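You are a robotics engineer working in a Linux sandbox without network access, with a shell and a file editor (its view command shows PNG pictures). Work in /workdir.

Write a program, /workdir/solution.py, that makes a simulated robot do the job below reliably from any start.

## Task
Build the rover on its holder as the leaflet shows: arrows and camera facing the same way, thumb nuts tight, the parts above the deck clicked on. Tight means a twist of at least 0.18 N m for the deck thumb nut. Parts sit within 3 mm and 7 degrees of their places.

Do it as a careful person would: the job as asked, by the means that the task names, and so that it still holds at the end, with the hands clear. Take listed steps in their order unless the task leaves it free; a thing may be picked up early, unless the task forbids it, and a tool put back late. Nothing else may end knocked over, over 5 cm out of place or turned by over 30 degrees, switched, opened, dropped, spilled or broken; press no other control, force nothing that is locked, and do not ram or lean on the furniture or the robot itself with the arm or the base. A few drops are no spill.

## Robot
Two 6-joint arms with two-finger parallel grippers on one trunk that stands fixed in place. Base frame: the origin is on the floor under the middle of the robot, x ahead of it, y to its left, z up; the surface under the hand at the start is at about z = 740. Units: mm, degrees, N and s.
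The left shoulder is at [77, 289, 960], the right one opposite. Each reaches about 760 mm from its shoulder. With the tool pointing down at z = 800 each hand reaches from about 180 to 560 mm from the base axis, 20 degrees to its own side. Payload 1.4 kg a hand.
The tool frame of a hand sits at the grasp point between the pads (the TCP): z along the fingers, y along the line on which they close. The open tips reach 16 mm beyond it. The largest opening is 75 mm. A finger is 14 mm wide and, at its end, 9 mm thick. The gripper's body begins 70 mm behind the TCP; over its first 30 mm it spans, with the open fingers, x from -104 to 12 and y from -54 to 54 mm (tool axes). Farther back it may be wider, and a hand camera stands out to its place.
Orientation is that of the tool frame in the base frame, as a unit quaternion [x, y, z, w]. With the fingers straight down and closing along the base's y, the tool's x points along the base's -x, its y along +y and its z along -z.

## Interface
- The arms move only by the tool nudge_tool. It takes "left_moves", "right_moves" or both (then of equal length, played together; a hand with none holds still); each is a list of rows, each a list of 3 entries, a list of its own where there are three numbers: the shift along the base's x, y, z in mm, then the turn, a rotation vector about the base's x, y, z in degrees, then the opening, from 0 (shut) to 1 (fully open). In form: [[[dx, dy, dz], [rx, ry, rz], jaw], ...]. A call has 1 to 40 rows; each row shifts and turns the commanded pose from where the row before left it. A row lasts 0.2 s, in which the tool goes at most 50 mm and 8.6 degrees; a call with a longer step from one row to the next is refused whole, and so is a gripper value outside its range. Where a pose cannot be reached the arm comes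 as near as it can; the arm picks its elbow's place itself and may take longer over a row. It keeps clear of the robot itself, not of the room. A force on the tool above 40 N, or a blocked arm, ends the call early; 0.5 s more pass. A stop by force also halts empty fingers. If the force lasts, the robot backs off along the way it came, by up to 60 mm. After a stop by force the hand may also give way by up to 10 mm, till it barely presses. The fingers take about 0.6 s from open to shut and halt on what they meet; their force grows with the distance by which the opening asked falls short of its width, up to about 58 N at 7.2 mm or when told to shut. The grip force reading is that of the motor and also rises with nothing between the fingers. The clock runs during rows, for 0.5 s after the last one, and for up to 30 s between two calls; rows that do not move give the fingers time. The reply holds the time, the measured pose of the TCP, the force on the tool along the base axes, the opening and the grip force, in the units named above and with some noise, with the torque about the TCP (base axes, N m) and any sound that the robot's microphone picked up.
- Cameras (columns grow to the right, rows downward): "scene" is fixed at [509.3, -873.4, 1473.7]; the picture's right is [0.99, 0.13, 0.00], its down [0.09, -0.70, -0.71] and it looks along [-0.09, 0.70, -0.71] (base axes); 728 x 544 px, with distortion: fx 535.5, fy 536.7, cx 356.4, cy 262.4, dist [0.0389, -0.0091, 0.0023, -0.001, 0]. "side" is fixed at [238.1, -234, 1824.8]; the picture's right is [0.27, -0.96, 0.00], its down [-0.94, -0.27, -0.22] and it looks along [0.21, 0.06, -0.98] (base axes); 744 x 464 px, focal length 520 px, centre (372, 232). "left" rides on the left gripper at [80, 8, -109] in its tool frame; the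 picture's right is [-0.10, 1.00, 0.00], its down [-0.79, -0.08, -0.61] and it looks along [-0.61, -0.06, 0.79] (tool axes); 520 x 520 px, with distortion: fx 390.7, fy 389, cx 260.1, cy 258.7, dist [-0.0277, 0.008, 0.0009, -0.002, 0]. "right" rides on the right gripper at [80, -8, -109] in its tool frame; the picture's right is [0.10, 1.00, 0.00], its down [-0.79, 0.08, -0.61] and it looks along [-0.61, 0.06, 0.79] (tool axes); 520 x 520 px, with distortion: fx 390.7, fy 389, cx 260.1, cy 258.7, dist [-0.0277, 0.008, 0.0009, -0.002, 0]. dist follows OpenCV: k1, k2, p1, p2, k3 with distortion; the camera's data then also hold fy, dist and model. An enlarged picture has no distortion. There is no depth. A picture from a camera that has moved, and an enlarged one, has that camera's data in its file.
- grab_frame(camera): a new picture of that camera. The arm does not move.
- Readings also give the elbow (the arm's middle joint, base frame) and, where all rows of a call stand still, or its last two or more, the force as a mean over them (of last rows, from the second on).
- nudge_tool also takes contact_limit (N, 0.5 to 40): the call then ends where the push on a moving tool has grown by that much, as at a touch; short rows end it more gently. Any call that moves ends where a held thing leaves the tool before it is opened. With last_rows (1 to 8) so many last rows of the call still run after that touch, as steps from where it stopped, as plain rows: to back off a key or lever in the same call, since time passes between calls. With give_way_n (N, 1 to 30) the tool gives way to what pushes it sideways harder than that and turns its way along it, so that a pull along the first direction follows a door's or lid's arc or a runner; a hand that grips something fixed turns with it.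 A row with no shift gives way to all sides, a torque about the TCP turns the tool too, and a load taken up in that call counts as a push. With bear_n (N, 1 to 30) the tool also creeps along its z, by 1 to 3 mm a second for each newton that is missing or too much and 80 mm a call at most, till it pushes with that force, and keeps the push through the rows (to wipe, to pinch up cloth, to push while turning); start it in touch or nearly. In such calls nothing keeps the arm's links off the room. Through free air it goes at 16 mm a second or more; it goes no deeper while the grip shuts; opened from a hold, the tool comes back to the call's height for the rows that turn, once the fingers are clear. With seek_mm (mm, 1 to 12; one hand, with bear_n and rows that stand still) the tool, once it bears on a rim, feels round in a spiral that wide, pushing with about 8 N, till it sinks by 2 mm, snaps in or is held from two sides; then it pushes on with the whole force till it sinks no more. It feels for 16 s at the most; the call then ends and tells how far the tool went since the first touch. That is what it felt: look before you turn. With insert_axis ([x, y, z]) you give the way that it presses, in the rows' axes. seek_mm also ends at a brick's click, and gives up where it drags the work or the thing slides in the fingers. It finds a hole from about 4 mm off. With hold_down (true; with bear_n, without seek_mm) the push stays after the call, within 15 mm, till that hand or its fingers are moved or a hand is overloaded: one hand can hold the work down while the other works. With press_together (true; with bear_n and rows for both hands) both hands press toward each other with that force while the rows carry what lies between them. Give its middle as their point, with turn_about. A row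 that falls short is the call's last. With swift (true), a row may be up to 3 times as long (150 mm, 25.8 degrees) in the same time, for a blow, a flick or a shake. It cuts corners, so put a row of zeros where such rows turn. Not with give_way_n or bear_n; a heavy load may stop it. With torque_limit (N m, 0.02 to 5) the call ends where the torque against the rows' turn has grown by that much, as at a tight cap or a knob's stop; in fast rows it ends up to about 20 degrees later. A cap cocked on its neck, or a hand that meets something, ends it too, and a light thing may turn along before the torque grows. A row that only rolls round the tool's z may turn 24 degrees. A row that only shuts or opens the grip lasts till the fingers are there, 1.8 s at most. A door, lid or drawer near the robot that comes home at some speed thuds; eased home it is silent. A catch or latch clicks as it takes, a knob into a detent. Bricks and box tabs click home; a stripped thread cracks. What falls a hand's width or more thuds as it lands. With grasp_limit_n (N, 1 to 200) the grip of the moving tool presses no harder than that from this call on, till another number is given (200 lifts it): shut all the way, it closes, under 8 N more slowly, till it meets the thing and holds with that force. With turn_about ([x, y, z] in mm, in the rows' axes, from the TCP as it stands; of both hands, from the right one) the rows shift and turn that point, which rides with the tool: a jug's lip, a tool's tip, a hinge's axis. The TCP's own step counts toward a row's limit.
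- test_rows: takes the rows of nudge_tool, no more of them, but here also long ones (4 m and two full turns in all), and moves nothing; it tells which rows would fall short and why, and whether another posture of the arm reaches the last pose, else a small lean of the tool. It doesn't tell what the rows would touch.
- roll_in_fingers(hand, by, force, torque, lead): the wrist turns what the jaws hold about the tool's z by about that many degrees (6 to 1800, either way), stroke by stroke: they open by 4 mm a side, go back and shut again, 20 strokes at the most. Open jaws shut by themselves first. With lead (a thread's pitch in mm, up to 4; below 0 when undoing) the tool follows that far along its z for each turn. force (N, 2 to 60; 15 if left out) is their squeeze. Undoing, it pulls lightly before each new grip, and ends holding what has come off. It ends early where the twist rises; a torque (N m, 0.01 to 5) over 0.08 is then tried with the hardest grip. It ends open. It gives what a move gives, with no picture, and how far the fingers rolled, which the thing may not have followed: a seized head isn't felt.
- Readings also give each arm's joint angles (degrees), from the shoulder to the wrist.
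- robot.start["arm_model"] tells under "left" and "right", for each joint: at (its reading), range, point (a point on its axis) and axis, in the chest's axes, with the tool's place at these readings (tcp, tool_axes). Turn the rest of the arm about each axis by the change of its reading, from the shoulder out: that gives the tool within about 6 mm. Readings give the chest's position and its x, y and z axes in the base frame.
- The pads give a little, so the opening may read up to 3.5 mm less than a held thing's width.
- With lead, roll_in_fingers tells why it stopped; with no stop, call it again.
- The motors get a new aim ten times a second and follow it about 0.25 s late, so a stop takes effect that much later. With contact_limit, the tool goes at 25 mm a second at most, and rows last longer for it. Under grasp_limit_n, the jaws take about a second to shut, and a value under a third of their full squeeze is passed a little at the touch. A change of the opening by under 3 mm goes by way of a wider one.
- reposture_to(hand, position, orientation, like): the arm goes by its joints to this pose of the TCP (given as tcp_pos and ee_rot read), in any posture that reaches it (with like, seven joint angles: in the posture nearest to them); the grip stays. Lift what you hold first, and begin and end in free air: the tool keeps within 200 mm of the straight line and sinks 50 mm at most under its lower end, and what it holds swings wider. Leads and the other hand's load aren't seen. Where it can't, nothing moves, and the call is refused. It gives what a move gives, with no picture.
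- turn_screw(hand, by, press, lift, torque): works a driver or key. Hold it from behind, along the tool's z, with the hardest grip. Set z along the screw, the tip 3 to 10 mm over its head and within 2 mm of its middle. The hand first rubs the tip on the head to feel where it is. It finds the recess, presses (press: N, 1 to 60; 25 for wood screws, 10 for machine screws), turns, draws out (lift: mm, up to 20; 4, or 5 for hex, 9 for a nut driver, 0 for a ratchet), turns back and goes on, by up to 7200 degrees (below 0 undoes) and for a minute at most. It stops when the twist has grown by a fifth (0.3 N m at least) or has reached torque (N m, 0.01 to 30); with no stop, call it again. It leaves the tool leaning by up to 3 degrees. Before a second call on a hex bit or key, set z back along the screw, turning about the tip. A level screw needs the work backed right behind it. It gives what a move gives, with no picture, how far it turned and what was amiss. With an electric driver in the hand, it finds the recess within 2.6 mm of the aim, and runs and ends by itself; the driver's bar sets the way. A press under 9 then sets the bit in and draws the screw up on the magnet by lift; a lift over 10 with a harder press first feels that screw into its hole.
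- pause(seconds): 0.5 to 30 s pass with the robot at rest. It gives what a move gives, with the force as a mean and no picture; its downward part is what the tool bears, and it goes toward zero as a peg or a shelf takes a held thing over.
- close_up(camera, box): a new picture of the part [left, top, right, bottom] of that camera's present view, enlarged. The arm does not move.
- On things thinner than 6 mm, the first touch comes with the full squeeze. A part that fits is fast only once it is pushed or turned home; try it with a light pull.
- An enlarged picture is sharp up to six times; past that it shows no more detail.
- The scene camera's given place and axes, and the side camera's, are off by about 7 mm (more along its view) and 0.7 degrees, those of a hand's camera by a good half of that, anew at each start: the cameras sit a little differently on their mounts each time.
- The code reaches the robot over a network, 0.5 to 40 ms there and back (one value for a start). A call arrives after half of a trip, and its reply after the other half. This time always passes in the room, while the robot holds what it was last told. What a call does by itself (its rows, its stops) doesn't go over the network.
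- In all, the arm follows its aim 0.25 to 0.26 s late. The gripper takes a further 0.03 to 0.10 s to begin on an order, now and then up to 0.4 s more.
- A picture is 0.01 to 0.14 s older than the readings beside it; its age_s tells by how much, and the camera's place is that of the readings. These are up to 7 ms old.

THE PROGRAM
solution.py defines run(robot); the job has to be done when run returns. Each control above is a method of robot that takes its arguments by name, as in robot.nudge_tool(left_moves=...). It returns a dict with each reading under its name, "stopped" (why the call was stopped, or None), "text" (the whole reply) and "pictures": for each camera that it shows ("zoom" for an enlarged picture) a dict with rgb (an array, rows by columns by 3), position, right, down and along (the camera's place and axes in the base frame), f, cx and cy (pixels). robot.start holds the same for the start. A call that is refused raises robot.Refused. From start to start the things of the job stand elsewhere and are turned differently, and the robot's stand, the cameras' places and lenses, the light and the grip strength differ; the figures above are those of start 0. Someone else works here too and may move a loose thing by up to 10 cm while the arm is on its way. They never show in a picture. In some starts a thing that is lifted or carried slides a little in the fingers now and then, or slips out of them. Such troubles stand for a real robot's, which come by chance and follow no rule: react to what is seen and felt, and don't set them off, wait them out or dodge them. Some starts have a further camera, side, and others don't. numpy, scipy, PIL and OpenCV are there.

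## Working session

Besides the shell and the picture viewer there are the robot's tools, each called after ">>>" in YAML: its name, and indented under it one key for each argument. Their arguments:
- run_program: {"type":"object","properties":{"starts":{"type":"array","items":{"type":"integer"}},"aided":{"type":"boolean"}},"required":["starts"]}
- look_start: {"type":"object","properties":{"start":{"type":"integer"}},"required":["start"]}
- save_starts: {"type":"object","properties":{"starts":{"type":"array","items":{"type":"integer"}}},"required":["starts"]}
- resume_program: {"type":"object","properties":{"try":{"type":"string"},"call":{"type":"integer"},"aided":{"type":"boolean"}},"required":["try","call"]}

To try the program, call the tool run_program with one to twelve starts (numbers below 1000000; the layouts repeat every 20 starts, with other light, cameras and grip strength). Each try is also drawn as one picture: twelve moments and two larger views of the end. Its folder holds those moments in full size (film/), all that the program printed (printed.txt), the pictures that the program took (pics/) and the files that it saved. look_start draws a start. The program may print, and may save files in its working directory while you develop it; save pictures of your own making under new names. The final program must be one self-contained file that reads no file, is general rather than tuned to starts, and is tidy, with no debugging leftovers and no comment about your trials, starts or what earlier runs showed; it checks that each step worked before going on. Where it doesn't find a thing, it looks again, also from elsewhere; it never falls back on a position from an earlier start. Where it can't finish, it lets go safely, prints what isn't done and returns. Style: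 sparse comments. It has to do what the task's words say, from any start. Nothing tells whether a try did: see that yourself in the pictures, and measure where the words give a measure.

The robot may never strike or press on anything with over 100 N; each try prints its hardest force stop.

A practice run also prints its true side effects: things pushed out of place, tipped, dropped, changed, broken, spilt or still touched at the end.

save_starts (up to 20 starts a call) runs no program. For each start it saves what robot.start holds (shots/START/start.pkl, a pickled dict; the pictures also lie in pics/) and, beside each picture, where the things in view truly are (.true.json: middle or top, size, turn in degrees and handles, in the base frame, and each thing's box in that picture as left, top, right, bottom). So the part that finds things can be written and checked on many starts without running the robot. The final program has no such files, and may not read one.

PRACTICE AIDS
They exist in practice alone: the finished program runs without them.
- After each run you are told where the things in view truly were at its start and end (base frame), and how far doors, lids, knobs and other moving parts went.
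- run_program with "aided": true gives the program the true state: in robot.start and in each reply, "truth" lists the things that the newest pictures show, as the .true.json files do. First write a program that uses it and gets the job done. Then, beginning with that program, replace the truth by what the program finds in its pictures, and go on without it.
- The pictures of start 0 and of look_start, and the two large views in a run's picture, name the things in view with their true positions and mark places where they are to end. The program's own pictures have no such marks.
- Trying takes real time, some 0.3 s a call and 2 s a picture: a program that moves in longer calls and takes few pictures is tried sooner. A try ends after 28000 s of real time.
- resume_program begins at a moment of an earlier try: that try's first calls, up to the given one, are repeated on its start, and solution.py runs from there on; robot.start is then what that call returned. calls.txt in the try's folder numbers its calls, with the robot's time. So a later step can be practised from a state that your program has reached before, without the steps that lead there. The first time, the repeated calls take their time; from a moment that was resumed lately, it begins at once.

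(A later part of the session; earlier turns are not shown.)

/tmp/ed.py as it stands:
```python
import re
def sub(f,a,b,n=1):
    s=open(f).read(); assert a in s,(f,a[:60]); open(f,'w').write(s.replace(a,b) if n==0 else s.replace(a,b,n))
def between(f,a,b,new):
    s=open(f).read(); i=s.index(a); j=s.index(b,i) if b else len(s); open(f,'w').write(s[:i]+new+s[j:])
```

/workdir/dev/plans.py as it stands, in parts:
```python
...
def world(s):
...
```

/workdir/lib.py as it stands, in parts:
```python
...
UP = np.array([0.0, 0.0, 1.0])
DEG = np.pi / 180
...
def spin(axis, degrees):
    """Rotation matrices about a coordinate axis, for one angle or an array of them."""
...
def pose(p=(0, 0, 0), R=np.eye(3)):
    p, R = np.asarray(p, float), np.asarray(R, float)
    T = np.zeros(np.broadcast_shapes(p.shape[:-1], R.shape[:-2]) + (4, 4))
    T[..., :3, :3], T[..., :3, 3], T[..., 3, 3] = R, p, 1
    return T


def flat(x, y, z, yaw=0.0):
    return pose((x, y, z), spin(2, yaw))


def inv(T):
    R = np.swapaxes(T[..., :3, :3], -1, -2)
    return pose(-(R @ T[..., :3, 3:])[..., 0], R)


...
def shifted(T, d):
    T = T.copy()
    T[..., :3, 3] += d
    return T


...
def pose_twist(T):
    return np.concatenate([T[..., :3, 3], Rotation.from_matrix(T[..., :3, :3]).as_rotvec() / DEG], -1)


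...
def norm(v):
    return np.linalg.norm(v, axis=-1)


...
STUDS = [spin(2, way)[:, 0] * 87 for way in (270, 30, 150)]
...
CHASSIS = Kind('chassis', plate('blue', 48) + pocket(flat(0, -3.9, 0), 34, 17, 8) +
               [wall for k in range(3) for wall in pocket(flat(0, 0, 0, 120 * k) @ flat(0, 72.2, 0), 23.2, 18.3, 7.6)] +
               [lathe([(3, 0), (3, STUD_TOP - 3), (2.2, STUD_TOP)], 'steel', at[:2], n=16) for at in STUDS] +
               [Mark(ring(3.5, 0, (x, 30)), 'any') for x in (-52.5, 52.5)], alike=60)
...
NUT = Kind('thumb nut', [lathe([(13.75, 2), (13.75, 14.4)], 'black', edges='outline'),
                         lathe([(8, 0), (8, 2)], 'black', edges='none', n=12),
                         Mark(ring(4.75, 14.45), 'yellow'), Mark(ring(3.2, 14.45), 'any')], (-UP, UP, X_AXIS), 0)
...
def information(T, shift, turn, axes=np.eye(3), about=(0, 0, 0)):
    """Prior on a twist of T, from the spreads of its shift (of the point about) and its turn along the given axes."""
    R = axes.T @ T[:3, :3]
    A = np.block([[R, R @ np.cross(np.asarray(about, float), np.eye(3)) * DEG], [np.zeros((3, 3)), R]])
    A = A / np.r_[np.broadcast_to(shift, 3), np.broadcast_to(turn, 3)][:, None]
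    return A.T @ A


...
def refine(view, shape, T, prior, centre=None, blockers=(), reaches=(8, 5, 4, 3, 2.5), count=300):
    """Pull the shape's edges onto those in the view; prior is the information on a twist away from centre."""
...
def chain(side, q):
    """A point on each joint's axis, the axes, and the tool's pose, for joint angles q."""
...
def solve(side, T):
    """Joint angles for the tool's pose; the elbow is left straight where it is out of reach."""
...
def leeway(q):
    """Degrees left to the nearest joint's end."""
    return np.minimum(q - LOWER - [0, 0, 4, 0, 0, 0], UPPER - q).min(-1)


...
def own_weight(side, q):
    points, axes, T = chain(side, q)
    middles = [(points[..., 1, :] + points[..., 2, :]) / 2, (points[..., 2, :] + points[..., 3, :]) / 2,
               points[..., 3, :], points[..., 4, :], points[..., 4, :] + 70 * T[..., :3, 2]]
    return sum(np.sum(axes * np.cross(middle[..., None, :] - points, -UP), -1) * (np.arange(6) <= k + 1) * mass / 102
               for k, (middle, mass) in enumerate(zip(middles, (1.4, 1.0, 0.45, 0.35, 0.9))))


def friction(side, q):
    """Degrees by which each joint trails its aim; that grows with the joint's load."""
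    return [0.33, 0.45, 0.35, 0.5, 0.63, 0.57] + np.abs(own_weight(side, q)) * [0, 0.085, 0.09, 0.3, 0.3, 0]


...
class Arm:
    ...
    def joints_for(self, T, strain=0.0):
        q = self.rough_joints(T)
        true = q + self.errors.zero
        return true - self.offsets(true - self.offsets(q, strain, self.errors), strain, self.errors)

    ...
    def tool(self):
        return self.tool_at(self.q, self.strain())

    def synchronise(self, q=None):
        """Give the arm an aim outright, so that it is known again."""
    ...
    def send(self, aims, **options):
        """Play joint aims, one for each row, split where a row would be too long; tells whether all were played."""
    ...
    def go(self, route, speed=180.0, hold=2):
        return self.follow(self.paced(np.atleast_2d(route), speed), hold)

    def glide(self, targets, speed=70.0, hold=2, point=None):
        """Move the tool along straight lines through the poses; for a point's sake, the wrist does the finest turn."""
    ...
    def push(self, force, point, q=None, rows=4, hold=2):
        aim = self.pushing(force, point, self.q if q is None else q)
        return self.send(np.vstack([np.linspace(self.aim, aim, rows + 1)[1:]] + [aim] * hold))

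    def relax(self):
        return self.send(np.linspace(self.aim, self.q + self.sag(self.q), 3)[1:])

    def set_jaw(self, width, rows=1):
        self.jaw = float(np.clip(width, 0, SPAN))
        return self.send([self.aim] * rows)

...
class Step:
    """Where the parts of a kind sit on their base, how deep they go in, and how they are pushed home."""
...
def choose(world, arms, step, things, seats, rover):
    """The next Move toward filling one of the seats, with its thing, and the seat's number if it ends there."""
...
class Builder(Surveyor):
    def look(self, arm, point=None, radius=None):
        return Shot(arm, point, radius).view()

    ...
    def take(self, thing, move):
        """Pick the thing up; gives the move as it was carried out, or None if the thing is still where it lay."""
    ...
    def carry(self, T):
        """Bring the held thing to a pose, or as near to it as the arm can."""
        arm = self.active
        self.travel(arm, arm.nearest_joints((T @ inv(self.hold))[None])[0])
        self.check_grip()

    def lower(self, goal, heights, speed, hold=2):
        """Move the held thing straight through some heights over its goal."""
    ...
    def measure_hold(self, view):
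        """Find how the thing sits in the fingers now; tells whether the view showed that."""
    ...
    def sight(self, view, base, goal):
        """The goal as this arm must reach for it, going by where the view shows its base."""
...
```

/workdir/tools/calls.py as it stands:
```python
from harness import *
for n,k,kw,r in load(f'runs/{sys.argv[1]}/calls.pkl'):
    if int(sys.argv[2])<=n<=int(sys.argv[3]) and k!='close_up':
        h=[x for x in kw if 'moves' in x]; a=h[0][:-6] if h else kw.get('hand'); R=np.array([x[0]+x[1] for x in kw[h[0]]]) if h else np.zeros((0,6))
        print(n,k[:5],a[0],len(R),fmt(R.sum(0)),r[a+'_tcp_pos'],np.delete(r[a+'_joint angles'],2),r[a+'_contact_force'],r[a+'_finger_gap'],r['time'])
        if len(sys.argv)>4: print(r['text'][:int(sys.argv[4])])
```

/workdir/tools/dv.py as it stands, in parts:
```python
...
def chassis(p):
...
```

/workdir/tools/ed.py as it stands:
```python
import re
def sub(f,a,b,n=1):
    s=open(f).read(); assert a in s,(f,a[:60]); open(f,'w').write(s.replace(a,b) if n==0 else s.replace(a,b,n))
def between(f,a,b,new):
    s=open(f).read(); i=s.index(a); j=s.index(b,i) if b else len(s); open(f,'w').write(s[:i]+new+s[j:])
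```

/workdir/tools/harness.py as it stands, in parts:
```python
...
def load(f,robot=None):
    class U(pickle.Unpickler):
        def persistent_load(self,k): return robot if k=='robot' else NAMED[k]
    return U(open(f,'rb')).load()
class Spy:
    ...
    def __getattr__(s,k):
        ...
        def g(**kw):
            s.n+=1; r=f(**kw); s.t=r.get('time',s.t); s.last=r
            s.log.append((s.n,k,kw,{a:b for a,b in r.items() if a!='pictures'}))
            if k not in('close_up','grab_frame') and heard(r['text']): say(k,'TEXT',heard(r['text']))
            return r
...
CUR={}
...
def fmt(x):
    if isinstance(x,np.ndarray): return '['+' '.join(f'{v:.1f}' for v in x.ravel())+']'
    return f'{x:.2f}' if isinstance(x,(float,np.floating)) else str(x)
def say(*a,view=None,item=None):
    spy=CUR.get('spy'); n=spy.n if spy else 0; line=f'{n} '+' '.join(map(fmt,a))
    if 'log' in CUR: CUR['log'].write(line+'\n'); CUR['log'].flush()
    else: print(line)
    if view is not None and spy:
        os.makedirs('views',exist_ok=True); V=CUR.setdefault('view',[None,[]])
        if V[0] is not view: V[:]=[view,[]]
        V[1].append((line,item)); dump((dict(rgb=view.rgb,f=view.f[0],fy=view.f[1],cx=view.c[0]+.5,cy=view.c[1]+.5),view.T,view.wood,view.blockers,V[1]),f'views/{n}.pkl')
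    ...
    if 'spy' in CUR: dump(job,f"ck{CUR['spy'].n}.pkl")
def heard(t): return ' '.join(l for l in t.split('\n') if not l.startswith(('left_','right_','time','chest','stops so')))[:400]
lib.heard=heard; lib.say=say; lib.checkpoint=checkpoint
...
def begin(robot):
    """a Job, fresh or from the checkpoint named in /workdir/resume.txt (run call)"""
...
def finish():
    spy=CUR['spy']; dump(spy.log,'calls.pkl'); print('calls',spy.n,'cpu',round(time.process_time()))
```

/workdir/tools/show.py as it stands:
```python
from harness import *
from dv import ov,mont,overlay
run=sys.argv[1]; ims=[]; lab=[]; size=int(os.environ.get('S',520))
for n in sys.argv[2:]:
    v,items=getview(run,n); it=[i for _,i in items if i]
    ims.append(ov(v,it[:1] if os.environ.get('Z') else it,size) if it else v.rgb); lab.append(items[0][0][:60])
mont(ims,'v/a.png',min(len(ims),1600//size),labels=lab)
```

>>> resume_program:
  try: "017_start1"
  call: 54

```text
start 1: the program ran to its end; ended at 160 s after 30 calls; force stops 0; side effects: none; picture: runs/030_start1/film.png
truly, at the start (base frame, mm): wheel drive middle [471.0, 313.0, 762.0], turned 142.0 degrees; wheel drive middle [505.0, 175.0, 762.0], turned -18.0 degrees; wheel drive middle [625.0, 325.0, 762.0], turned 27.0 degrees; battery pack middle [402.0, 150.0, 752.0], turned -96.0 degrees; deck spacer middle [381.0, 301.0, 760.0], turned 57.0 degrees; deck spacer middle [321.0, -143.0, 760.0], turned 103.0 degrees; deck spacer middle [456.0, 93.0, 760.0], turned -100.0 degrees; rover deck middle [425.0, -425.0, 754.0], turned -84.0 degrees; deck thumb nut middle [512.0, 20.0, 747.0], turned -69.0 degrees; deck thumb nut middle [339.0, 24.0, 747.0], turned -2.0 degrees; deck thumb nut middle [697.0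, -167.0, 747.0], turned -17.0 degrees; driver board middle [614.0, -277.0, 749.0], turned 63.0 degrees; camera mast middle [605.0, -375.0, 787.0], turned -7.0 degrees; mast camera middle [726.0, -422.0, 763.0], turned -168.0 degrees; stop button middle [532.0, -590.0, 755.0], turned 27.0 degrees; rover chassis middle [450.0, -130.0, 793.0], turned -90.0 degrees
truly, at the end (base frame, mm): wheel drive middle [471.0, 313.0, 762.0], turned 142.0 degrees; wheel drive middle [505.0, 175.0, 762.0], turned -18.0 degrees; wheel drive middle [625.0, 325.0, 762.0], turned 27.0 degrees; battery pack middle [402.0, 150.0, 752.0], turned -96.0 degrees; deck spacer middle [381.0, 301.0, 760.0], turned 57.0 degrees; deck spacer middle [321.0, -143.0, 760.0], turned 103.0 degrees; deck spacer middle [456.0, 93.0, 760.0], turned -100.0 degrees; rover deck middle [425.0, -425.0, 754.0], turned -84.0 degrees; deck thumb nut middle [512.0, 20.0, 747.0], turned -69.0 degrees; deck thumb nut middle [339.0, 24.0, 747.0], turned -2.0 degrees; deck thumb nut middle [697.0, -167.0, 747.0], turned -17.0 degrees; driver board middle [614.0, -277.0, 749.0], turned 63.0 degrees; camera mast middle [605.0, -375.0, 787.0], turned -7.0 degrees; mast camera middle [726.0, -422.0, 763.0], turned -168.0 degrees; stop button middle [413.0, -476.0, 761.0], turned 8.0 degrees; rover chassis middle [450.0, -130.0, 793.0], turned -90.0 degrees
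calls 84 cpu 4
```

```bash
cd /workdir && cut -c1-420 runs/029_start14/say.txt; echo; cut -c1-150 runs/030_start1/say.txt
```

```text
57 nudge_tool TEXT left joints allow a turn about the tool's z of: [90.0, -160.0]
58 nudge_tool TEXT right joints allow a turn about the tool's z of: [20.0, -10.0]
59 refit thumb nut [-4.1 2.9 0.4 -0.3 -0.3 1.8] 0.99 0.96 1.00
60 nudge_tool TEXT right joints allow a turn about the tool's z of: [20.0, -20.0]
61 at grasp [-0.8 -0.9 -0.5 0.0 -0.3 -0.7] 0.90 0.98
62 nudge_tool TEXT right joints allow a turn about the tool's z of: [20.0, -20.0]
62 closed -1.80
63 nudge_tool TEXT right joints allow a turn about the tool's z of: [20.0, -10.0]
64 nudge_tool TEXT right joints allow a turn about the tool's z of: [20.0, -220.0]
65 hold [-2.0 0.1 1.5 -0.1 -1.4 0.0] 0.93 0.96 0.94
65 base [0.1 -0.9 0.7 0.0 -0.0 0.1] 0.64 0.83
66 nudge_tool TEXT right joints allow a turn about the tool's z of: [20.0, -220.0]
66    at [1.0 0.7 6.3 0.4 0.3 -0.7]
66    state [0.8 0.9 6.3 0.4 0.3 -0.7] [15.2 9.7 127.3 42.0 86.8 91.3] 25.70 [0.7, 0.7, 4.2] [-0.09, 0.01, -0.03] 136.90
67 hold [-2.1 0.1 1.7 -0.1 -1.8 0.0] 0.95 0.95 0.94
67 base [0.3 -0.5 1.0 0.1 -0.1 -0.0] 0.63 0.76

56 == stop button 0
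57 nudge_tool TEXT left joints allow a turn about the tool's z of: [90.0, -160.0]
58 nudge_tool TEXT right joints allow a turn about the tool's z of: [10.0, 0.0]
59 refit stop button [-5.1 7.6 5.2 -0.7 -0.2 -2.6] 0.80 0.93 1.00
60 nudge_tool TEXT right joints allow a turn about the tool's z of: [20.0, -10.0]
61 at grasp [1.7 0.5 0.2 0.2 -1.0 0.2] 0.82 0.94
62 nudge_tool TEXT right joints allow a turn about the tool's z of: [20.0, -10.0]
62 closed -1.40
63 nudge_tool TEXT right joints allow a turn about the tool's z of: [10.0, -10.0]
64 nudge_tool TEXT right joints allow a turn about the tool's z of: [150.0, -90.0]
65 hold [1.6 0.1 0.4 0.3 -1.2 0.0] 0.82 0.89 0.96
65 base [-2.1 3.6 1.1 -0.0 -0.1 0.1] 0.81 0.61
66 nudge_tool TEXT right joints allow a turn about the tool's z of: [150.0, -90.0]
66    at [1.9 0.1 6.0 0.5 -0.0 -0.1]
67 nudge_tool TEXT right joints allow a turn about the tool's z of: [150.0, -90.0]
67    at [-0.0 0.6 5.5 -0.2 0.2 -0.1]
68 nudge_tool TEXT right joints allow a turn about the tool's z of: [160.0, -80.0]
68    at [1.2 -0.1 6.1 0.2 -0.3 -0.2]
68 turn 8
69 nudge_tool TEXT right joints allow a turn about the tool's z of: [170.0, -70.0]
69    at [1.1 0.2 5.7 -0.0 -0.2 -0.1]
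69 turn 16
70 nudge_tool TEXT right joints allow a turn about the tool's z of: [170.0, -60.0]
70    at [1.1 0.3 5.6 -0.1 -0.2 0.0]
70 turn 24
71 nudge_tool TEXT right joints allow a turn about the tool's z of: [180.0, -60.0]
71    at [0.9 0.4 5.7 0.1 -0.1 -0.1]
71 turn 32
72 nudge_tool TEXT right joints allow a turn about the tool's z of: [190.0, -50.0]
72    at [1.0 0.7 5.3 -0.2 -0.1 0.3]
72 turn 40
73 nudge_tool TEXT right joints allow a turn about the tool's z of: [200.0, -40.0]
73    at [0.7 0.7 4.9 0.0 0.0 0.2]
73 turn 48
74 nudge_tool TEXT right joints allow a turn about the tool's z of: [200.0, -30.0]
74    at [-0.0 0.4 1.7 0.1 -0.1 0.0]
74 turn 56
75 nudge_tool TEXT right joints allow a turn about the tool's z of: [200.0, -30.0]
75 F 3
75    state [-2.5 0.5 -1.9 0.7 -0.0 56.1] [-17.4 42.2 100.8 35.8 96.8 -78.5] 29.10 [-0.5, -0.1, 2.3] [-0.03, 0.05, 0.0] 150.10
76 nudge_tool TEXT right joints allow a turn about the tool's z of: [200.0, -30.0] heard: snap
76 F 6
76    state [-2.9 1.2 -3.5 0.9 -0.1 55.9] [-17.4 42.4 100.9 35.4 96.6 -78.3] 29.10 [1.3, -0.4, 8.2] [-0.02, 0.1, 0.04] 151.80
77 nudge_tool TEXT right joints allow a turn about the tool's z of: [200.0, -30.0]
77    state [-1.9 0.1 -3.0 0.7 -0.0 55.9] [-17.6 42.4 100.7 35.7 96.8 -78.4] 29.10 [-0.6, 0.7, 3.2] [0.01, 0.0, 0.0] 152.80
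78 hold [1.3 0.1 0.7 0.0 -2.2 0.0] 0.80 0.87 0.94
78 base [-3.8 3.5 0.3 0.3 -0.2 -0.1] 0.71 0.47
78 seated [-1.2 0.9 -2.2 1.4 0.6 56.1]
79 nudge_tool TEXT right joints allow a turn about the tool's z of: [200.0, -30.0]
79 pull
79    state [-1.3 -0.7 -1.8 1.1 0.3 56.0] [-17.7 42.0 100.6 36.0 97.4 -78.6] 29.10 [-0.1, 0.7, -1.9] [0.01, -0.03, -0.02] 154.80
80 nudge_tool TEXT right joints allow a turn about the tool's z of: [200.0, -30.0]
81 hold [1.3 0.1 0.8 -0.0 -2.3 0.0] 0.79 0.88 0.96
81 base [-2.4 3.4 1.8 0.0 -0.4 0.1] 0.71 0.47
81 seated [-1.3 1.0 -2.2 1.3 0.6 56.1]
82 nudge_tool TEXT right joints allow a turn about the tool's z of: [200.0, -30.0]
83 nudge_tool TEXT right joints allow a turn about the tool's z of: [200.0, -30.0]
84 nudge_tool TEXT right joints allow a turn about the tool's z of: [200.0, -30.0]
```

```bash
cd /workdir
cat > /tmp/e1.py <<'EOF'
from ed import *
sub('tools/harness.py',"('left_','right_','time','chest','stops so')","('left_','right_','left joints','right joints','time','chest','stops so')")
sub('tools/harness.py',"s.last=r\n","s.last=r if 'left_tcp_pos' in r else s.last\n")
EOF
./py /tmp/e1.py
```

```text
(no output)
```

>>> resume_program:
  try: "017_start14"
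  call: 54

```text
start 14: the program ran to its end; ended at 173 s after 26 calls; force stops 0; side effects: none; picture: runs/031_start14/film.png
truly, at the start (base frame, mm): wheel drive middle [622.0, 230.0, 765.0], turned -68.0 degrees; wheel drive middle [551.0, 131.0, 772.0], turned 179.0 degrees; wheel drive middle [618.0, -59.0, 762.0], turned 2.0 degrees; battery pack middle [349.0, 206.0, 752.0], turned 33.0 degrees; deck spacer middle [635.0, 46.0, 760.0], turned -120.0 degrees; deck spacer middle [506.0, 240.0, 760.0], turned -114.0 degrees; deck spacer middle [396.0, 86.0, 760.0], turned 15.0 degrees; rover deck middle [396.0, -436.0, 754.0], turned -91.0 degrees; deck thumb nut middle [467.0, 32.0, 747.0], turned -16.0 degrees; deck thumb nut middle [375.0, 11.0, 747.0], turned 115.0 degrees; deck thumb nut middle [293.0, -109.0, 747.0], turned 1.0 degrees; driver board middle [542.0, -276.0, 749.0], turned -103.0 degrees; camera mast middle [652.0, -582.0, 787.0], turned -19.0 degrees; mast camera middle [680.0, -492.0, 763.0], turned 41.0 degrees; stop button middle [566.0, -531.0, 755.0], turned -59.0 degrees; servo driver box middle [394.0, 740.0, 748.0], turned -15.0 degrees
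truly, at the end (base frame, mm): wheel drive middle [622.0, 230.0, 765.0], turned -68.0 degrees; wheel drive middle [551.0, 131.0, 772.0], turned 179.0 degrees; wheel drive middle [618.0, -59.0, 762.0], turned 2.0 degrees; battery pack middle [349.0, 206.0, 752.0], turned 33.0 degrees; deck spacer middle [635.0, 46.0, 760.0], turned -120.0 degrees; deck spacer middle [506.0, 240.0, 760.0], turned -114.0 degrees; deck spacer middle [396.0, 86.0, 760.0], turned 15.0 degrees; rover deck middle [396.0, -436.0, 754.0], turned -91.0 degrees; deck thumb nut middle [307.0, -110.0, 769.0], turned 53.0 degrees; deck thumb nut middle [375.0, 11.0, 747.0], turned 115.0 degrees; deck thumb nut middle [293.0, -109.0, 747.0], turned 1.0 degrees; driver board middle [542.0, -276.0, 749.0], turned -103.0 degrees; camera mast middle [652.0, -582.0, 787.0], turned -19.0 degrees; mast camera middle [680.0, -492.0, 763.0], turned 41.0 degrees; stop button middle [566.0, -531.0, 755.0], turned -59.0 degrees; rover chassis middle [400.0, -180.0, 793.0], turned -90.0 degrees
calls 80 cpu 3
```

```bash
cd /workdir && cut -c1-520 runs/031_start14/say.txt
```

```text
59 refit thumb nut [-4.3 2.7 0.3 -0.3 -0.3 -0.5] 0.99 0.96 1.00
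61 at grasp [-0.5 2.2 -4.6 -0.7 -0.2 -0.4] 0.92 0.98
63 at grasp [-0.3 -0.3 -0.7 -0.1 -0.2 -0.1] 0.90 0.98
64 closed -1.90
67 hold [-1.6 0.1 1.6 -0.2 -0.9 -0.0] 0.95 0.97 0.94
67 base [0.2 -0.7 0.6 0.0 -0.1 0.1] 0.63 0.83
68    at [1.0 0.4 6.5 0.3 0.3 -0.1]
68    state [0.9 0.6 6.5 0.3 0.3 -0.1] [15.5 9.9 126.9 42.5 87.5 90.9] 25.60 [1.4, 0.3, 6.2] [-0.07, 0.05, 0.01] 137.00
69 hold [-1.9 0.1 2.1 -0.1 -1.0 0.0] 0.95 0.95 0.94
69 base [0.5 -0.9 1.2 0.1 -0.1 -0.0] 0.61 0.76
69    state [0.5 0.5 4.9 0.0 0.4 -0.1] [15.4 9.8 127.0 42.5 87.5 90.8] 25.60 [1.4, 0.3, 6.2] [-0.07, 0.05, 0.01] 137.00
70 roll_in_fingers TEXT fingers rolled: 0.0 strokes: 0 stopped: the grip shut on nothing
70    state [-3.3 8.6 -0.4 4.6 -1.4 176.0] [33.0 14.7 121.3 43.9 87.2 -67.6] 0.00 [-1.0, -0.4, 2.7] [0.01, 0.04, 0.01] 163.90
71 view
72 roll_in_fingers TEXT fingers rolled: 0.0 strokes: 0 stopped: the jaws are shut, and hold nothing
72    state [-3.2 8.5 -0.4 4.6 -1.4 176.0] [33.0 14.7 121.3 43.9 87.2 -67.6] 0.00 [0.5, 0.0, 3.6] [0.03, 0.04, -0.03] 166.00
73 view
74 roll_in_fingers TEXT fingers rolled: 0.0 strokes: 0 stopped: the jaws are shut, and hold nothing
74    state [-3.2 8.5 -0.4 4.6 -1.4 176.0] [33.0 14.7 121.3 43.9 87.2 -67.6] 0.00 [0.0, 1.3, 3.1] [0.0, 0.05, 0.01] 168.00
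75 view
76 roll_in_fingers TEXT fingers rolled: 0.0 strokes: 0 stopped: the jaws are shut, and hold nothing
76    state [-3.2 8.5 -0.4 4.6 -1.4 176.0] [33.0 14.7 121.3 43.9 87.2 -67.6] 0.00 [0.4, 0.1, 1.6] [0.02, 0.03, 0.0] 170.10
77 view
80 view
```

```bash
cd /workdir
cat > solution.py <<'EOF'
import sys; sys.path[:0]=['/workdir','/workdir/tools']
from harness import *
def state(job,goal,tag=''):
    a=job.active; r=CUR['spy'].last
    say(tag,pose_twist(inv(goal)@a.tool@job.hold)[:3],'J6',a.q[5],a.aim[5]-a.q[5],a.gap,r[a.name+'_grip_force'],r.get(a.name+'_mean force'),r[a.name+'_wrist_torque'],r['time'])
def arc(job,arm,goal,grasp):
    yaws=np.arange(0,-720,-5.0); tools=goal@pose(R=spin(2,yaws))@grasp; q=arm.joints_for(tools)
    ok=leeway(q)>3; runs=[list(g) for k,g in itertools.groupby(range(len(q)),lambda i:ok[i]) if k]
    return yaws[max(runs,key=len)]
def turn(arm,goal,grasp,yaws,z,speed=100):
    q=arm.joints_for(shifted(goal,z*UP)@pose(R=spin(2,yaws))@grasp); arm.go(q,speed)
def nuts(job,robot):
    step=Step(NUT,CHASSIS,[pose(at+44*UP) for at in STUDS],11,ease=10); base=job.chassis
    seats={k:base.T@s for k,s in enumerate(step.seats)}
    move,thing,k=choose(job.world,job.arms,step,[t for t in job.world.things if t.kind is NUT],seats,job.chassis.T)
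    move=job.take(thing,move); arm=move.arm
    yaws=arc(job,arm,move.goal,move.grasp); say('arc',yaws[0],yaws[-1]); move.goal=move.goal@flat(0,0,0,yaws[0]); yaws-=yaws[0]
    job.carry(shifted(move.goal,33*UP)); v=job.look(arm); job.measure_hold(v); goal=job.sight(v,base,move.goal)
    job.lower(goal,(step.depth+10,step.depth-8),25); state(job,goal,'on')
    turn(arm,goal,inv(job.hold),yaws,2); state(job,goal,'turned')
    arm.push(3*UP,goal[:3,3]); state(job,goal,'pull'); arm.relax()
    job.hold=inv(move.grasp)
    for n in range(14):
        arm.set_jaw(42); turn(arm,goal,move.grasp,yaws[::-1],1.5); state(job,goal,'back')
        v=job.look(arm); T=shifted(goal,5*UP); f=refine(v,NUT.shape,T,information(T,4,0.5),reaches=(12,8,5,4,3,2.5)); g=job.sight(v,base,goal)
        say('nut',f.T[:3,3]-g[:3,3],f.found,view=v,item=(NUT.shape,f.T))
        arm.jaw=0; arm.send([arm.aim],grasp_limit_n=12); state(job,goal,'shut')
        turn(arm,goal,move.grasp,yaws,1.5); state(job,goal,'turned')
    arm.set_jaw(42); arm.glide([shifted(arm.tool,40*UP)])
def run(robot):
    job=begin(robot)
    try:
        for a in job.arms: a.synchronise()
        nuts(job,CUR['spy'])
    except Exception: print(traceback.format_exc()[-500:])
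    finish()
EOF
sed -i "s/return '\['+' '.join(f'{v:.1f}' for v in x.ravel())+'\]'/return '['+' '.join(f'{v:.1f}' for v in x.ravel())+']'/" tools/harness.py
```

```text
(no output)
```

>>> resume_program:
  try: "017_start14"
  call: 54

```text
start 14: the program ran to its end; ended at 421 s after 96 calls; force stops 0; side effects: none; picture: runs/032_start14/film.png
truly, at the start (base frame, mm): wheel drive middle [622.0, 230.0, 765.0], turned -68.0 degrees; wheel drive middle [551.0, 131.0, 772.0], turned 179.0 degrees; wheel drive middle [618.0, -59.0, 762.0], turned 2.0 degrees; battery pack middle [349.0, 206.0, 752.0], turned 33.0 degrees; deck spacer middle [635.0, 46.0, 760.0], turned -120.0 degrees; deck spacer middle [506.0, 240.0, 760.0], turned -114.0 degrees; deck spacer middle [396.0, 86.0, 760.0], turned 15.0 degrees; rover deck middle [396.0, -436.0, 754.0], turned -91.0 degrees; deck thumb nut middle [467.0, 32.0, 747.0], turned -16.0 degrees; deck thumb nut middle [375.0, 11.0, 747.0], turned 115.0 degrees; deck thumb nut middle [293.0, -109.0, 747.0], turned 1.0 degrees; driver board middle [542.0, -276.0, 749.0], turned -103.0 degrees; camera mast middle [652.0, -582.0, 787.0], turned -19.0 degrees; mast camera middle [680.0, -492.0, 763.0], turned 41.0 degrees; stop button middle [566.0, -531.0, 755.0], turned -59.0 degrees; servo driver box middle [394.0, 740.0, 748.0], turned -15.0 degrees
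truly, at the end (base frame, mm): wheel drive middle [622.0, 230.0, 765.0], turned -68.0 degrees; wheel drive middle [551.0, 131.0, 772.0], turned 179.0 degrees; wheel drive middle [618.0, -59.0, 762.0], turned 2.0 degrees; battery pack middle [349.0, 206.0, 752.0], turned 33.0 degrees; deck spacer middle [635.0, 46.0, 760.0], turned -120.0 degrees; deck spacer middle [506.0, 240.0, 760.0], turned -114.0 degrees; deck spacer middle [396.0, 86.0, 760.0], turned 15.0 degrees; rover deck middle [396.0, -436.0, 754.0], turned -91.0 degrees; deck thumb nut middle [317.0, -180.0, 822.0], turned 98.0 degrees; deck thumb nut middle [375.0, 11.0, 747.0], turned 115.0 degrees; deck thumb nut middle [293.0, -109.0, 747.0], turned 1.0 degrees; driver board middle [542.0, -276.0, 749.0], turned -103.0 degrees; camera mast middle [652.0, -582.0, 787.0], turned -19.0 degrees; mast camera middle [680.0, -492.0, 763.0], turned 41.0 degrees; stop button middle [566.0, -531.0, 755.0], turned -59.0 degrees; rover chassis middle [400.0, -180.0, 793.0], turned -90.0 degrees
calls 150 cpu 9
```

```bash
cd /workdir && grep -v " base " runs/032_start14/say.txt | cut -c1-140
```

```text
59 refit thumb nut [-3.8 2.9 0.4 -0.2 -0.3 -1.4] 0.99 0.97 1.00
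61 at grasp [-1.2 -0.5 -0.3 0.1 -0.4 -0.1] 0.88 0.98
62 closed -1.90
63 arc -140.00 -380.00
65 hold [-1.9 -0.1 0.5 -0.5 -1.6 -0.0] 0.87 0.97 0.94
66    at [1.4 -0.2 6.7 -0.1 0.0 -0.3]
66 on [-1.1 0.9 6.7] J6 -110.66 -0.55 25.60 49.90 [-1.16, 0.21, 6.54] [0.01, 0.05, -0.07] 140.70
67 turned [1.4 2.2 4.1] J6 111.18 1.17 25.60 50.20 [1.69, -0.82, 1.39] [0.01, -0.08, 0.03] 148.70
68 pull [1.7 3.0 4.0] J6 111.02 -0.40 25.60 49.30 [-0.31, -0.18, -3.2] [0.01, 0.01, -0.08] 150.40
71 back [-0.3 0.2 1.9] J6 -111.20 -0.37 41.80 0.00 [1.67, 1.76, -0.16] [-0.02, 0.03, -0.04] 160.20
72 nut [-1.9 -1.3 4.9] 0.82
73 shut [-0.2 0.3 1.4] J6 -111.24 -0.33 26.10 12.90 [1.15, 1.68, -0.11] [0.01, 0.02, -0.02] 162.20
74 turned [-0.1 0.3 1.3] J6 112.32 0.68 26.10 13.20 [1.26, -0.24, -0.11] [0.01, -0.16, 0.04] 170.10
76 back [-0.7 -0.9 0.5] J6 -110.80 -0.77 42.10 0.00 [1.77, 1.58, -0.39] [0.01, 0.01, 0.0] 179.00
77 nut [-2.2 -1.1 3.8] 0.82
78 shut [-0.2 -0.3 1.0] J6 -110.91 -0.66 26.30 13.80 [1.19, 1.53, -0.22] [0.0, 0.03, -0.03] 181.20
79 turned [0.2 0.7 1.4] J6 111.77 1.23 26.30 14.10 [1.92, -0.17, -0.08] [-0.03, -0.1, 0.05] 189.20
81 back [-1.1 -0.5 1.1] J6 -110.93 -0.64 42.30 0.10 [2.05, 1.8, -0.26] [-0.01, 0.05, -0.03] 198.10
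82 nut [-2.0 -1.2 3.5] 0.82
83 shut [-0.0 -0.1 0.3] J6 -111.12 -0.45 26.30 10.70 [1.45, 1.69, -0.29] [0.0, 0.03, -0.01] 200.00
84 turned [0.2 0.6 0.1] J6 112.19 0.82 26.30 11.10 [1.88, 0.08, 0.3] [-0.02, -0.11, 0.04] 208.00
86 back [-0.3 -0.0 0.1] J6 -111.14 -0.43 42.40 0.00 [1.68, 1.82, -0.24] [-0.02, 0.03, -0.01] 216.80
87 nut [-2.1 -1.2 2.7] 0.84
88 shut [-0.2 0.1 -0.3] J6 -111.09 -0.47 25.80 8.80 [1.5, 1.59, -0.24] [0.0, -0.04, -0.02] 218.90
89 turned [0.5 0.8 -0.6] J6 112.05 0.95 25.80 9.40 [1.86, 0.16, -0.58] [-0.01, -0.04, 0.06] 226.90
91 back [-1.3 -1.3 -0.1] J6 -110.93 -0.64 42.30 0.00 [1.49, 1.47, -0.24] [-0.01, 0.04, -0.01] 235.80
92 nut [-1.8 -1.3 2.3] 0.84
93 shut [0.3 -0.7 -0.8] J6 -110.90 -0.67 26.20 9.60 [1.26, 1.44, -0.24] [0.03, -0.05, -0.04] 237.70
94 turned [0.5 1.1 -1.2] J6 112.24 0.76 26.20 10.10 [2.59, -0.14, 0.05] [0.0, -0.04, 0.07] 245.70
96 back [-0.9 -0.9 -0.8] J6 -110.79 -0.78 42.00 0.10 [1.68, 1.46, -0.56] [0.0, 0.04, -0.03] 254.60
97 nut [-2.0 -1.2 1.4] 0.88
98 shut [-0.4 -0.3 -0.6] J6 -110.86 -0.71 26.40 9.20 [1.54, 1.59, -0.28] [-0.05, 0.11, -0.02] 256.50
99 turned [0.2 0.8 -0.6] J6 112.24 0.76 26.40 9.20 [1.53, -0.18, -0.19] [-0.04, -0.07, 0.06] 264.40
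101 back [-0.5 -1.4 -1.0] J6 -110.54 -1.03 42.10 0.00 [1.52, 1.74, 0.06] [0.0, 0.05, -0.03] 273.30
102 nut [-2.0 -1.2 0.8] 0.89
103 shut [0.0 -1.2 -1.2] J6 -110.91 -0.66 26.30 10.20 [1.6, 1.58, -0.38] [-0.01, 0.03, 0.01] 275.30
104 turned [0.7 0.9 -1.8] J6 112.32 0.68 26.30 10.00 [2.24, 0.08, -0.27] [-0.03, 0.05, 0.06] 283.20
106 back [-1.4 -2.0 -0.9] J6 -110.68 -0.89 42.10 0.10 [1.07, 1.91, -0.38] [0.03, 0.0, -0.02] 292.10
107 nut [-1.8 -1.3 0.3] 0.84
108 shut [0.4 -1.1 -1.2] J6 -110.70 -0.87 26.10 10.10 [1.44, 1.55, -0.18] [0.04, 0.02, -0.01] 294.10
109 turned [1.0 1.2 -1.4] J6 112.03 0.98 26.10 10.00 [1.35, -0.81, -0.3] [0.03, -0.1, 0.04] 302.00
111 back [-2.0 -1.2 -1.0] J6 -110.80 -0.76 42.00 0.00 [1.52, 1.72, 0.12] [-0.01, 0.04, -0.04] 310.90
112 nut [-1.8 -1.3 -0.2] 0.85
113 shut [-0.2 -0.5 -1.9] J6 -110.95 -0.62 26.30 9.80 [1.24, 1.68, -0.22] [0.08, 0.01, -0.02] 312.90
114 nudge_tool TEXT stopped in row 30 (right hand): the held thing left the tool; the commanded pose is now the measured one
115 turned [-4.6 23.5 -0.8] J6 65.85 1.00 0.10 0.00 None [-0.01, -0.04, 0.04] 320.00
118 back [-0.4 -2.4 1.7] J6 -110.83 -0.74 42.60 0.10 [1.6, 1.4, -0.36] [-0.03, 0.02, -0.05] 330.80
119 nut [-1.8 -1.3 -0.6] 0.88
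120 shut [0.5 -1.7 1.5] J6 -111.06 -0.50 26.40 13.50 [0.98, 1.4, -0.01] [-0.05, -0.01, 0.0] 333.00
121 nudge_tool TEXT stopped in row 27 (right hand): the held thing left the tool; the commanded pose is now the measured one
122 turned [-11.1 19.9 3.4] J6 51.00 1.46 8.50 0.60 None [0.03, -0.01, 0.06] 339.70
125 back [-0.5 -2.6 1.7] J6 -111.14 -0.43 42.70 0.00 [1.48, 1.73, 0.14] [0.01, 0.02, -0.07] 350.90
126 nut [-1.9 -1.2 -0.7] 0.90
127 shut [0.6 -1.7 2.1] J6 -111.12 -0.45 26.00 12.90 [1.43, 1.57, 0.0] [-0.07, 0.05, -0.01] 353.00
128 turned [1.6 2.1 1.9] J6 111.64 1.36 26.60 9.60 [1.51, -0.12, 0.81] [0.0, 0.03, 0.09] 361.00
130 back [0.6 -2.2 1.8] J6 -110.83 -0.74 42.30 0.10 [1.41, 1.47, -0.33] [-0.04, 0.02, -0.03] 369.90
131 nut [-1.8 -1.3 -0.6] 0.88
132 shut [0.9 -1.9 2.2] J6 -111.02 -0.55 26.30 9.50 [1.0, 1.58, -0.09] [-0.02, 0.0, 0.01] 372.00
133 nudge_tool TEXT stopped in row 24 (right hand): the held thing left the tool; the commanded pose is now the measured one
134 turned [-19.0 13.0 4.0] J6 27.84 1.57 0.10 0.10 None [0.02, 0.01, -0.01] 378.00
137 back [0.4 -0.5 1.8] J6 -111.20 -0.37 42.40 0.00 [1.28, 1.95, 0.13] [-0.05, 0.01, -0.01] 390.00
138 nut [-1.9 -1.3 -0.8] 0.89
139 shut [0.1 -0.8 2.3] J6 -111.12 -0.45 26.50 9.60 [1.12, 1.25, -0.14] [-0.05, 0.02, -0.02] 392.10
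140 nudge_tool TEXT stopped in row 26 (right hand): the held thing left the tool; the commanded pose is now the measured one
141 turned [15.0 -12.3 3.1] J6 42.59 1.23 6.70 0.00 None [0.04, 0.43, 0.07] 398.50
144 back [-0.5 -1.0 2.2] J6 -111.04 -0.53 42.00 0.10 [1.65, 1.73, -0.51] [0.03, 0.02, -0.02] 410.50
145 nut [-1.9 -1.3 -0.8] 0.89
146 shut [1.1 -0.9 1.8] J6 -110.95 -0.61 26.30 11.50 [1.34, 1.41, -0.01] [-0.02, 0.0, -0.01] 412.50
147 nudge_tool TEXT stopped in row 23 (right hand): the held thing left the tool; the commanded pose is now the measured one
148 turned [-19.8 9.7 1.4] J6 19.44 0.90 6.30 0.00 None [-0.02, 0.09, 0.02] 418.20
```

```bash
cd /workdir
./py tools/calls.py 027_start14 120 131;  ./py tools/calls.py 027_start14 57 63; S=500 ./py tools/show.py 027_start14 123 125 127
```

```text
120 nudge l 6 [7.2 0.4 59.3 -0.9 -1.5 -0.2] [513.6, -37.2, 816.6] [ 40.8  52.5  70.9  24.1 112.7  34.9] [-0.2, 0.3, -0.8] 32.9 232.6
121 nudge l 22 [-251.2 484.7 142.2 4.1 40.0 4.3] [272.7, 447.8, 976.4] [-30.    5.3  99.8  74.9  89.9 -30.2] [1.7, 0.7, 0.4] 32.9 237.8
122 nudge r 24 [240.1 424.1 -153.0 1.8 -1.3 133.3] [512.4, -29.0, 840.0] [ 35.3  64.2  38.3  75.1  88.9 -97.3] [-4.5, -4.0, -0.3] 43.1 243.2
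124 nudge r 10 [-7.9 1.2 -72.5 0.3 1.7 -1.1] [506.9, -29.3, 768.4] [ 35.6  68.5  46.1  64.7  88.6 -96.1] [-3.6, -1.9, 0.4] 33.2 246.0
126 nudge r 4 [14.5 7.4 39.2 3.0 -3.7 -1.6] [514.4, -24.5, 780.6] [ 35.4  67.9  44.4  64.9  88.3 -95.7] [-0.4, -0.6, -0.7] 33.2 247.5
128 nudge r 4 [-3.4 -8.6 -7.5 -2.3 0.7 1.0] [514.9, -25.5, 781.3] [ 35.4  67.9  44.4  65.   88.6 -95.9] [3.1, 2.1, -0.1] 33.2 248.9
130 nudge r 4 [-0.9 1.1 -0.5 0.5 0.4 0.2] [511.5, -28.1, 777.7] [ 35.4  67.8  45.3  65.   88.6 -95.9] [4.5, 2.3, -0.1] 33.2 250.4
131 nudge r 6 [3.6 1.8 45.6 0.8 -1.1 -0.8] [513.5, -27.1, 820.0] [ 35.3  66.1  39.1  72.5  88.6 -95.9] [-1.9, -0.8, -0.9] 33.2 252.2
57 nudge l 29 [-146.9 596.8 12.5 -29.5 20.7 169.8] [271.2, 447.1, 977.8] [-30.1   4.8 100.   75.2  89.8 -30. ] [1.9, 1.6, 2.0] 75.1 119.6
58 nudge r 25 [122.8 547.2 -149.4 0.8 -4.2 135.3] [390.5, 95.1, 838.3] [ 54.4  62.9  40.9  72.8  88.4 -79.7] [-2.5, -3.5, 0.0] 43.0 125.2
60 nudge r 9 [-0.2 -11.6 -66.9 -2.4 1.0 2.3] [389.2, 91.0, 772.2] [ 54.2  66.9  48.2  63.6  88.2 -82.9] [-2.7, -3.5, 0.6] 33.0 127.9
62 nudge r 4 [8.2 9.9 37.0 3.4 -1.8 -0.9] [392.1, 93.6, 780.7] [ 54.1  66.1  47.9  63.8  88.1 -82.8] [-0.6, -0.6, -1.6] 33.0 129.3
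```

View /workdir/v/a.png

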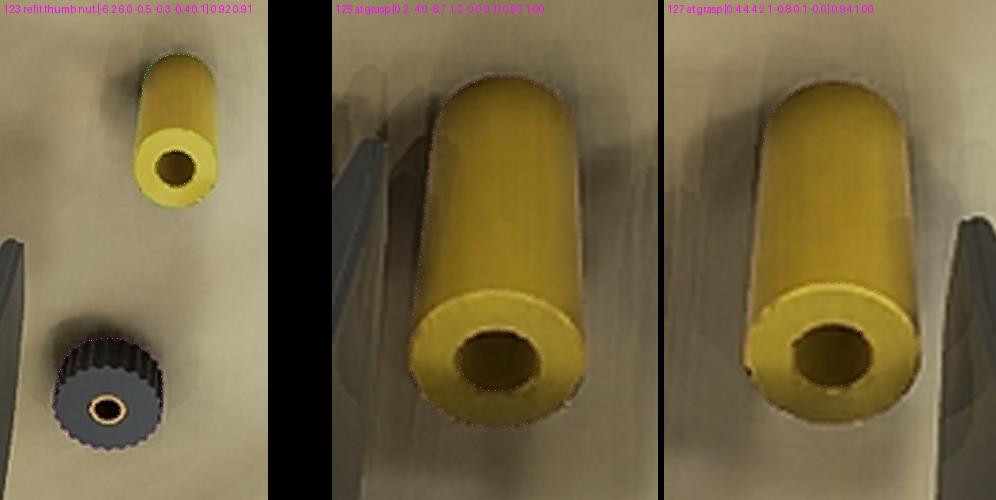

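```bash
cd /workdir && cat > dev/fric.py <<'EOF'
from harness import *
def samples(run):
    aim={}; last={}; out=[]
    for n,k,kw,r in load(f'runs/{run}/calls.pkl'):
        if k=='close_up': continue
        for name,side in(('left',-1),('right',1)):
            q=np.delete(r[name+'_joint angles'],2)
            if k=='reposture_to' and kw['hand']==name: aim[name]=pose(kw['position'],Rotation.from_quat(kw['orientation']).as_matrix())
            elif name+'_moves' in kw and name in aim:
                T=aim[name]; P=[solve(side,T)]
                for s,t,j in kw[name+'_moves']: T=pose(T[:3,3]+s,Rotation.from_rotvec(np.array(t)*DEG).as_matrix()@T[:3,:3]); P.append(solve(side,T))
                aim[name]=T; P=np.array(P)
                if r['stopped'] or 'short by' in r['text']: del aim[name]
                elif len(P)>5 and name in last:
                    d=P[-1]-P[max(0,len(P)-9)]; mono=np.abs(P[-1]-P[max(0,len(P)-7)])>0.5
                    out.append((n,side,q,P[-1]-q,np.sign(d)*(np.abs(q-last[name])>2)*(np.sign(q-last[name])==np.sign(d))*mono*(np.abs(d)>1.5),own_weight(side,q),r[name+'_grip_force']>3,norm(np.diff(chain(side,P[-7:])[2][:,:3,3],axis=0)).max()))
            last[name]=q
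    return out
if __name__=='__main__':
  for run in sys.argv[1:]:
    S=samples(run)
    for side in(-1,1):
        s=[x for x in S if x[1]==side and not x[6]]
        if len(s)<5: continue
        q,e,w,G=(np.array([x[i] for x in s]) for i in(2,3,4,5)); F=friction(side,q); R=(e+0.02*G)*w/F
        print(run,side,len(s),' | '.join(' '.join(f'{np.median(R[w[:,j]==d,j]):.2f}~{np.std(R[w[:,j]==d,j]):.2f}' if (w[:,j]==d).sum()>2 else '    -    ' for d in(1,-1)) for j in range(6)))
EOF
./py dev/fric.py 024_start1 027_start14 028_start4 032_start14
```

```text
024_start1 -1 18 0.88~0.34 1.00~0.53 | 1.17~0.17 1.00~0.68 | 0.87~0.33 1.07~0.44 | 1.09~0.30 1.00~0.16 |     -         -     |     -     0.48~0.33
024_start1 1 24 0.62~0.80 1.00~0.25 | 1.04~0.91 1.05~0.17 | 1.26~0.72 0.88~1.27 | 0.73~1.17 0.54~1.62 |     -         -     | 0.96~0.10 0.43~0.21
027_start14 -1 8     -         -     | 1.00~0.24 1.02~0.21 | 0.94~0.52 -0.11~0.40 | 1.01~0.66     -     |     -     0.84~0.15 |     -         -    
027_start14 1 73     -         -     | 1.00~0.26 0.71~0.24 | 0.20~0.65 1.23~0.97 | 1.57~0.94 0.10~0.67 |     -         -     |     -     0.96~0.35
028_start4 1 13     -         -     | 1.00~0.12 1.09~0.26 | 0.69~0.38 1.11~0.28 | 1.01~0.12 1.28~0.45 |     -         -     |     -         -    
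032_start14 1 20 1.34~0.37     -     |     -     0.91~0.14 | 1.08~0.30     -     |     -         -     |     -         -     |     -     1.35~1.52
```

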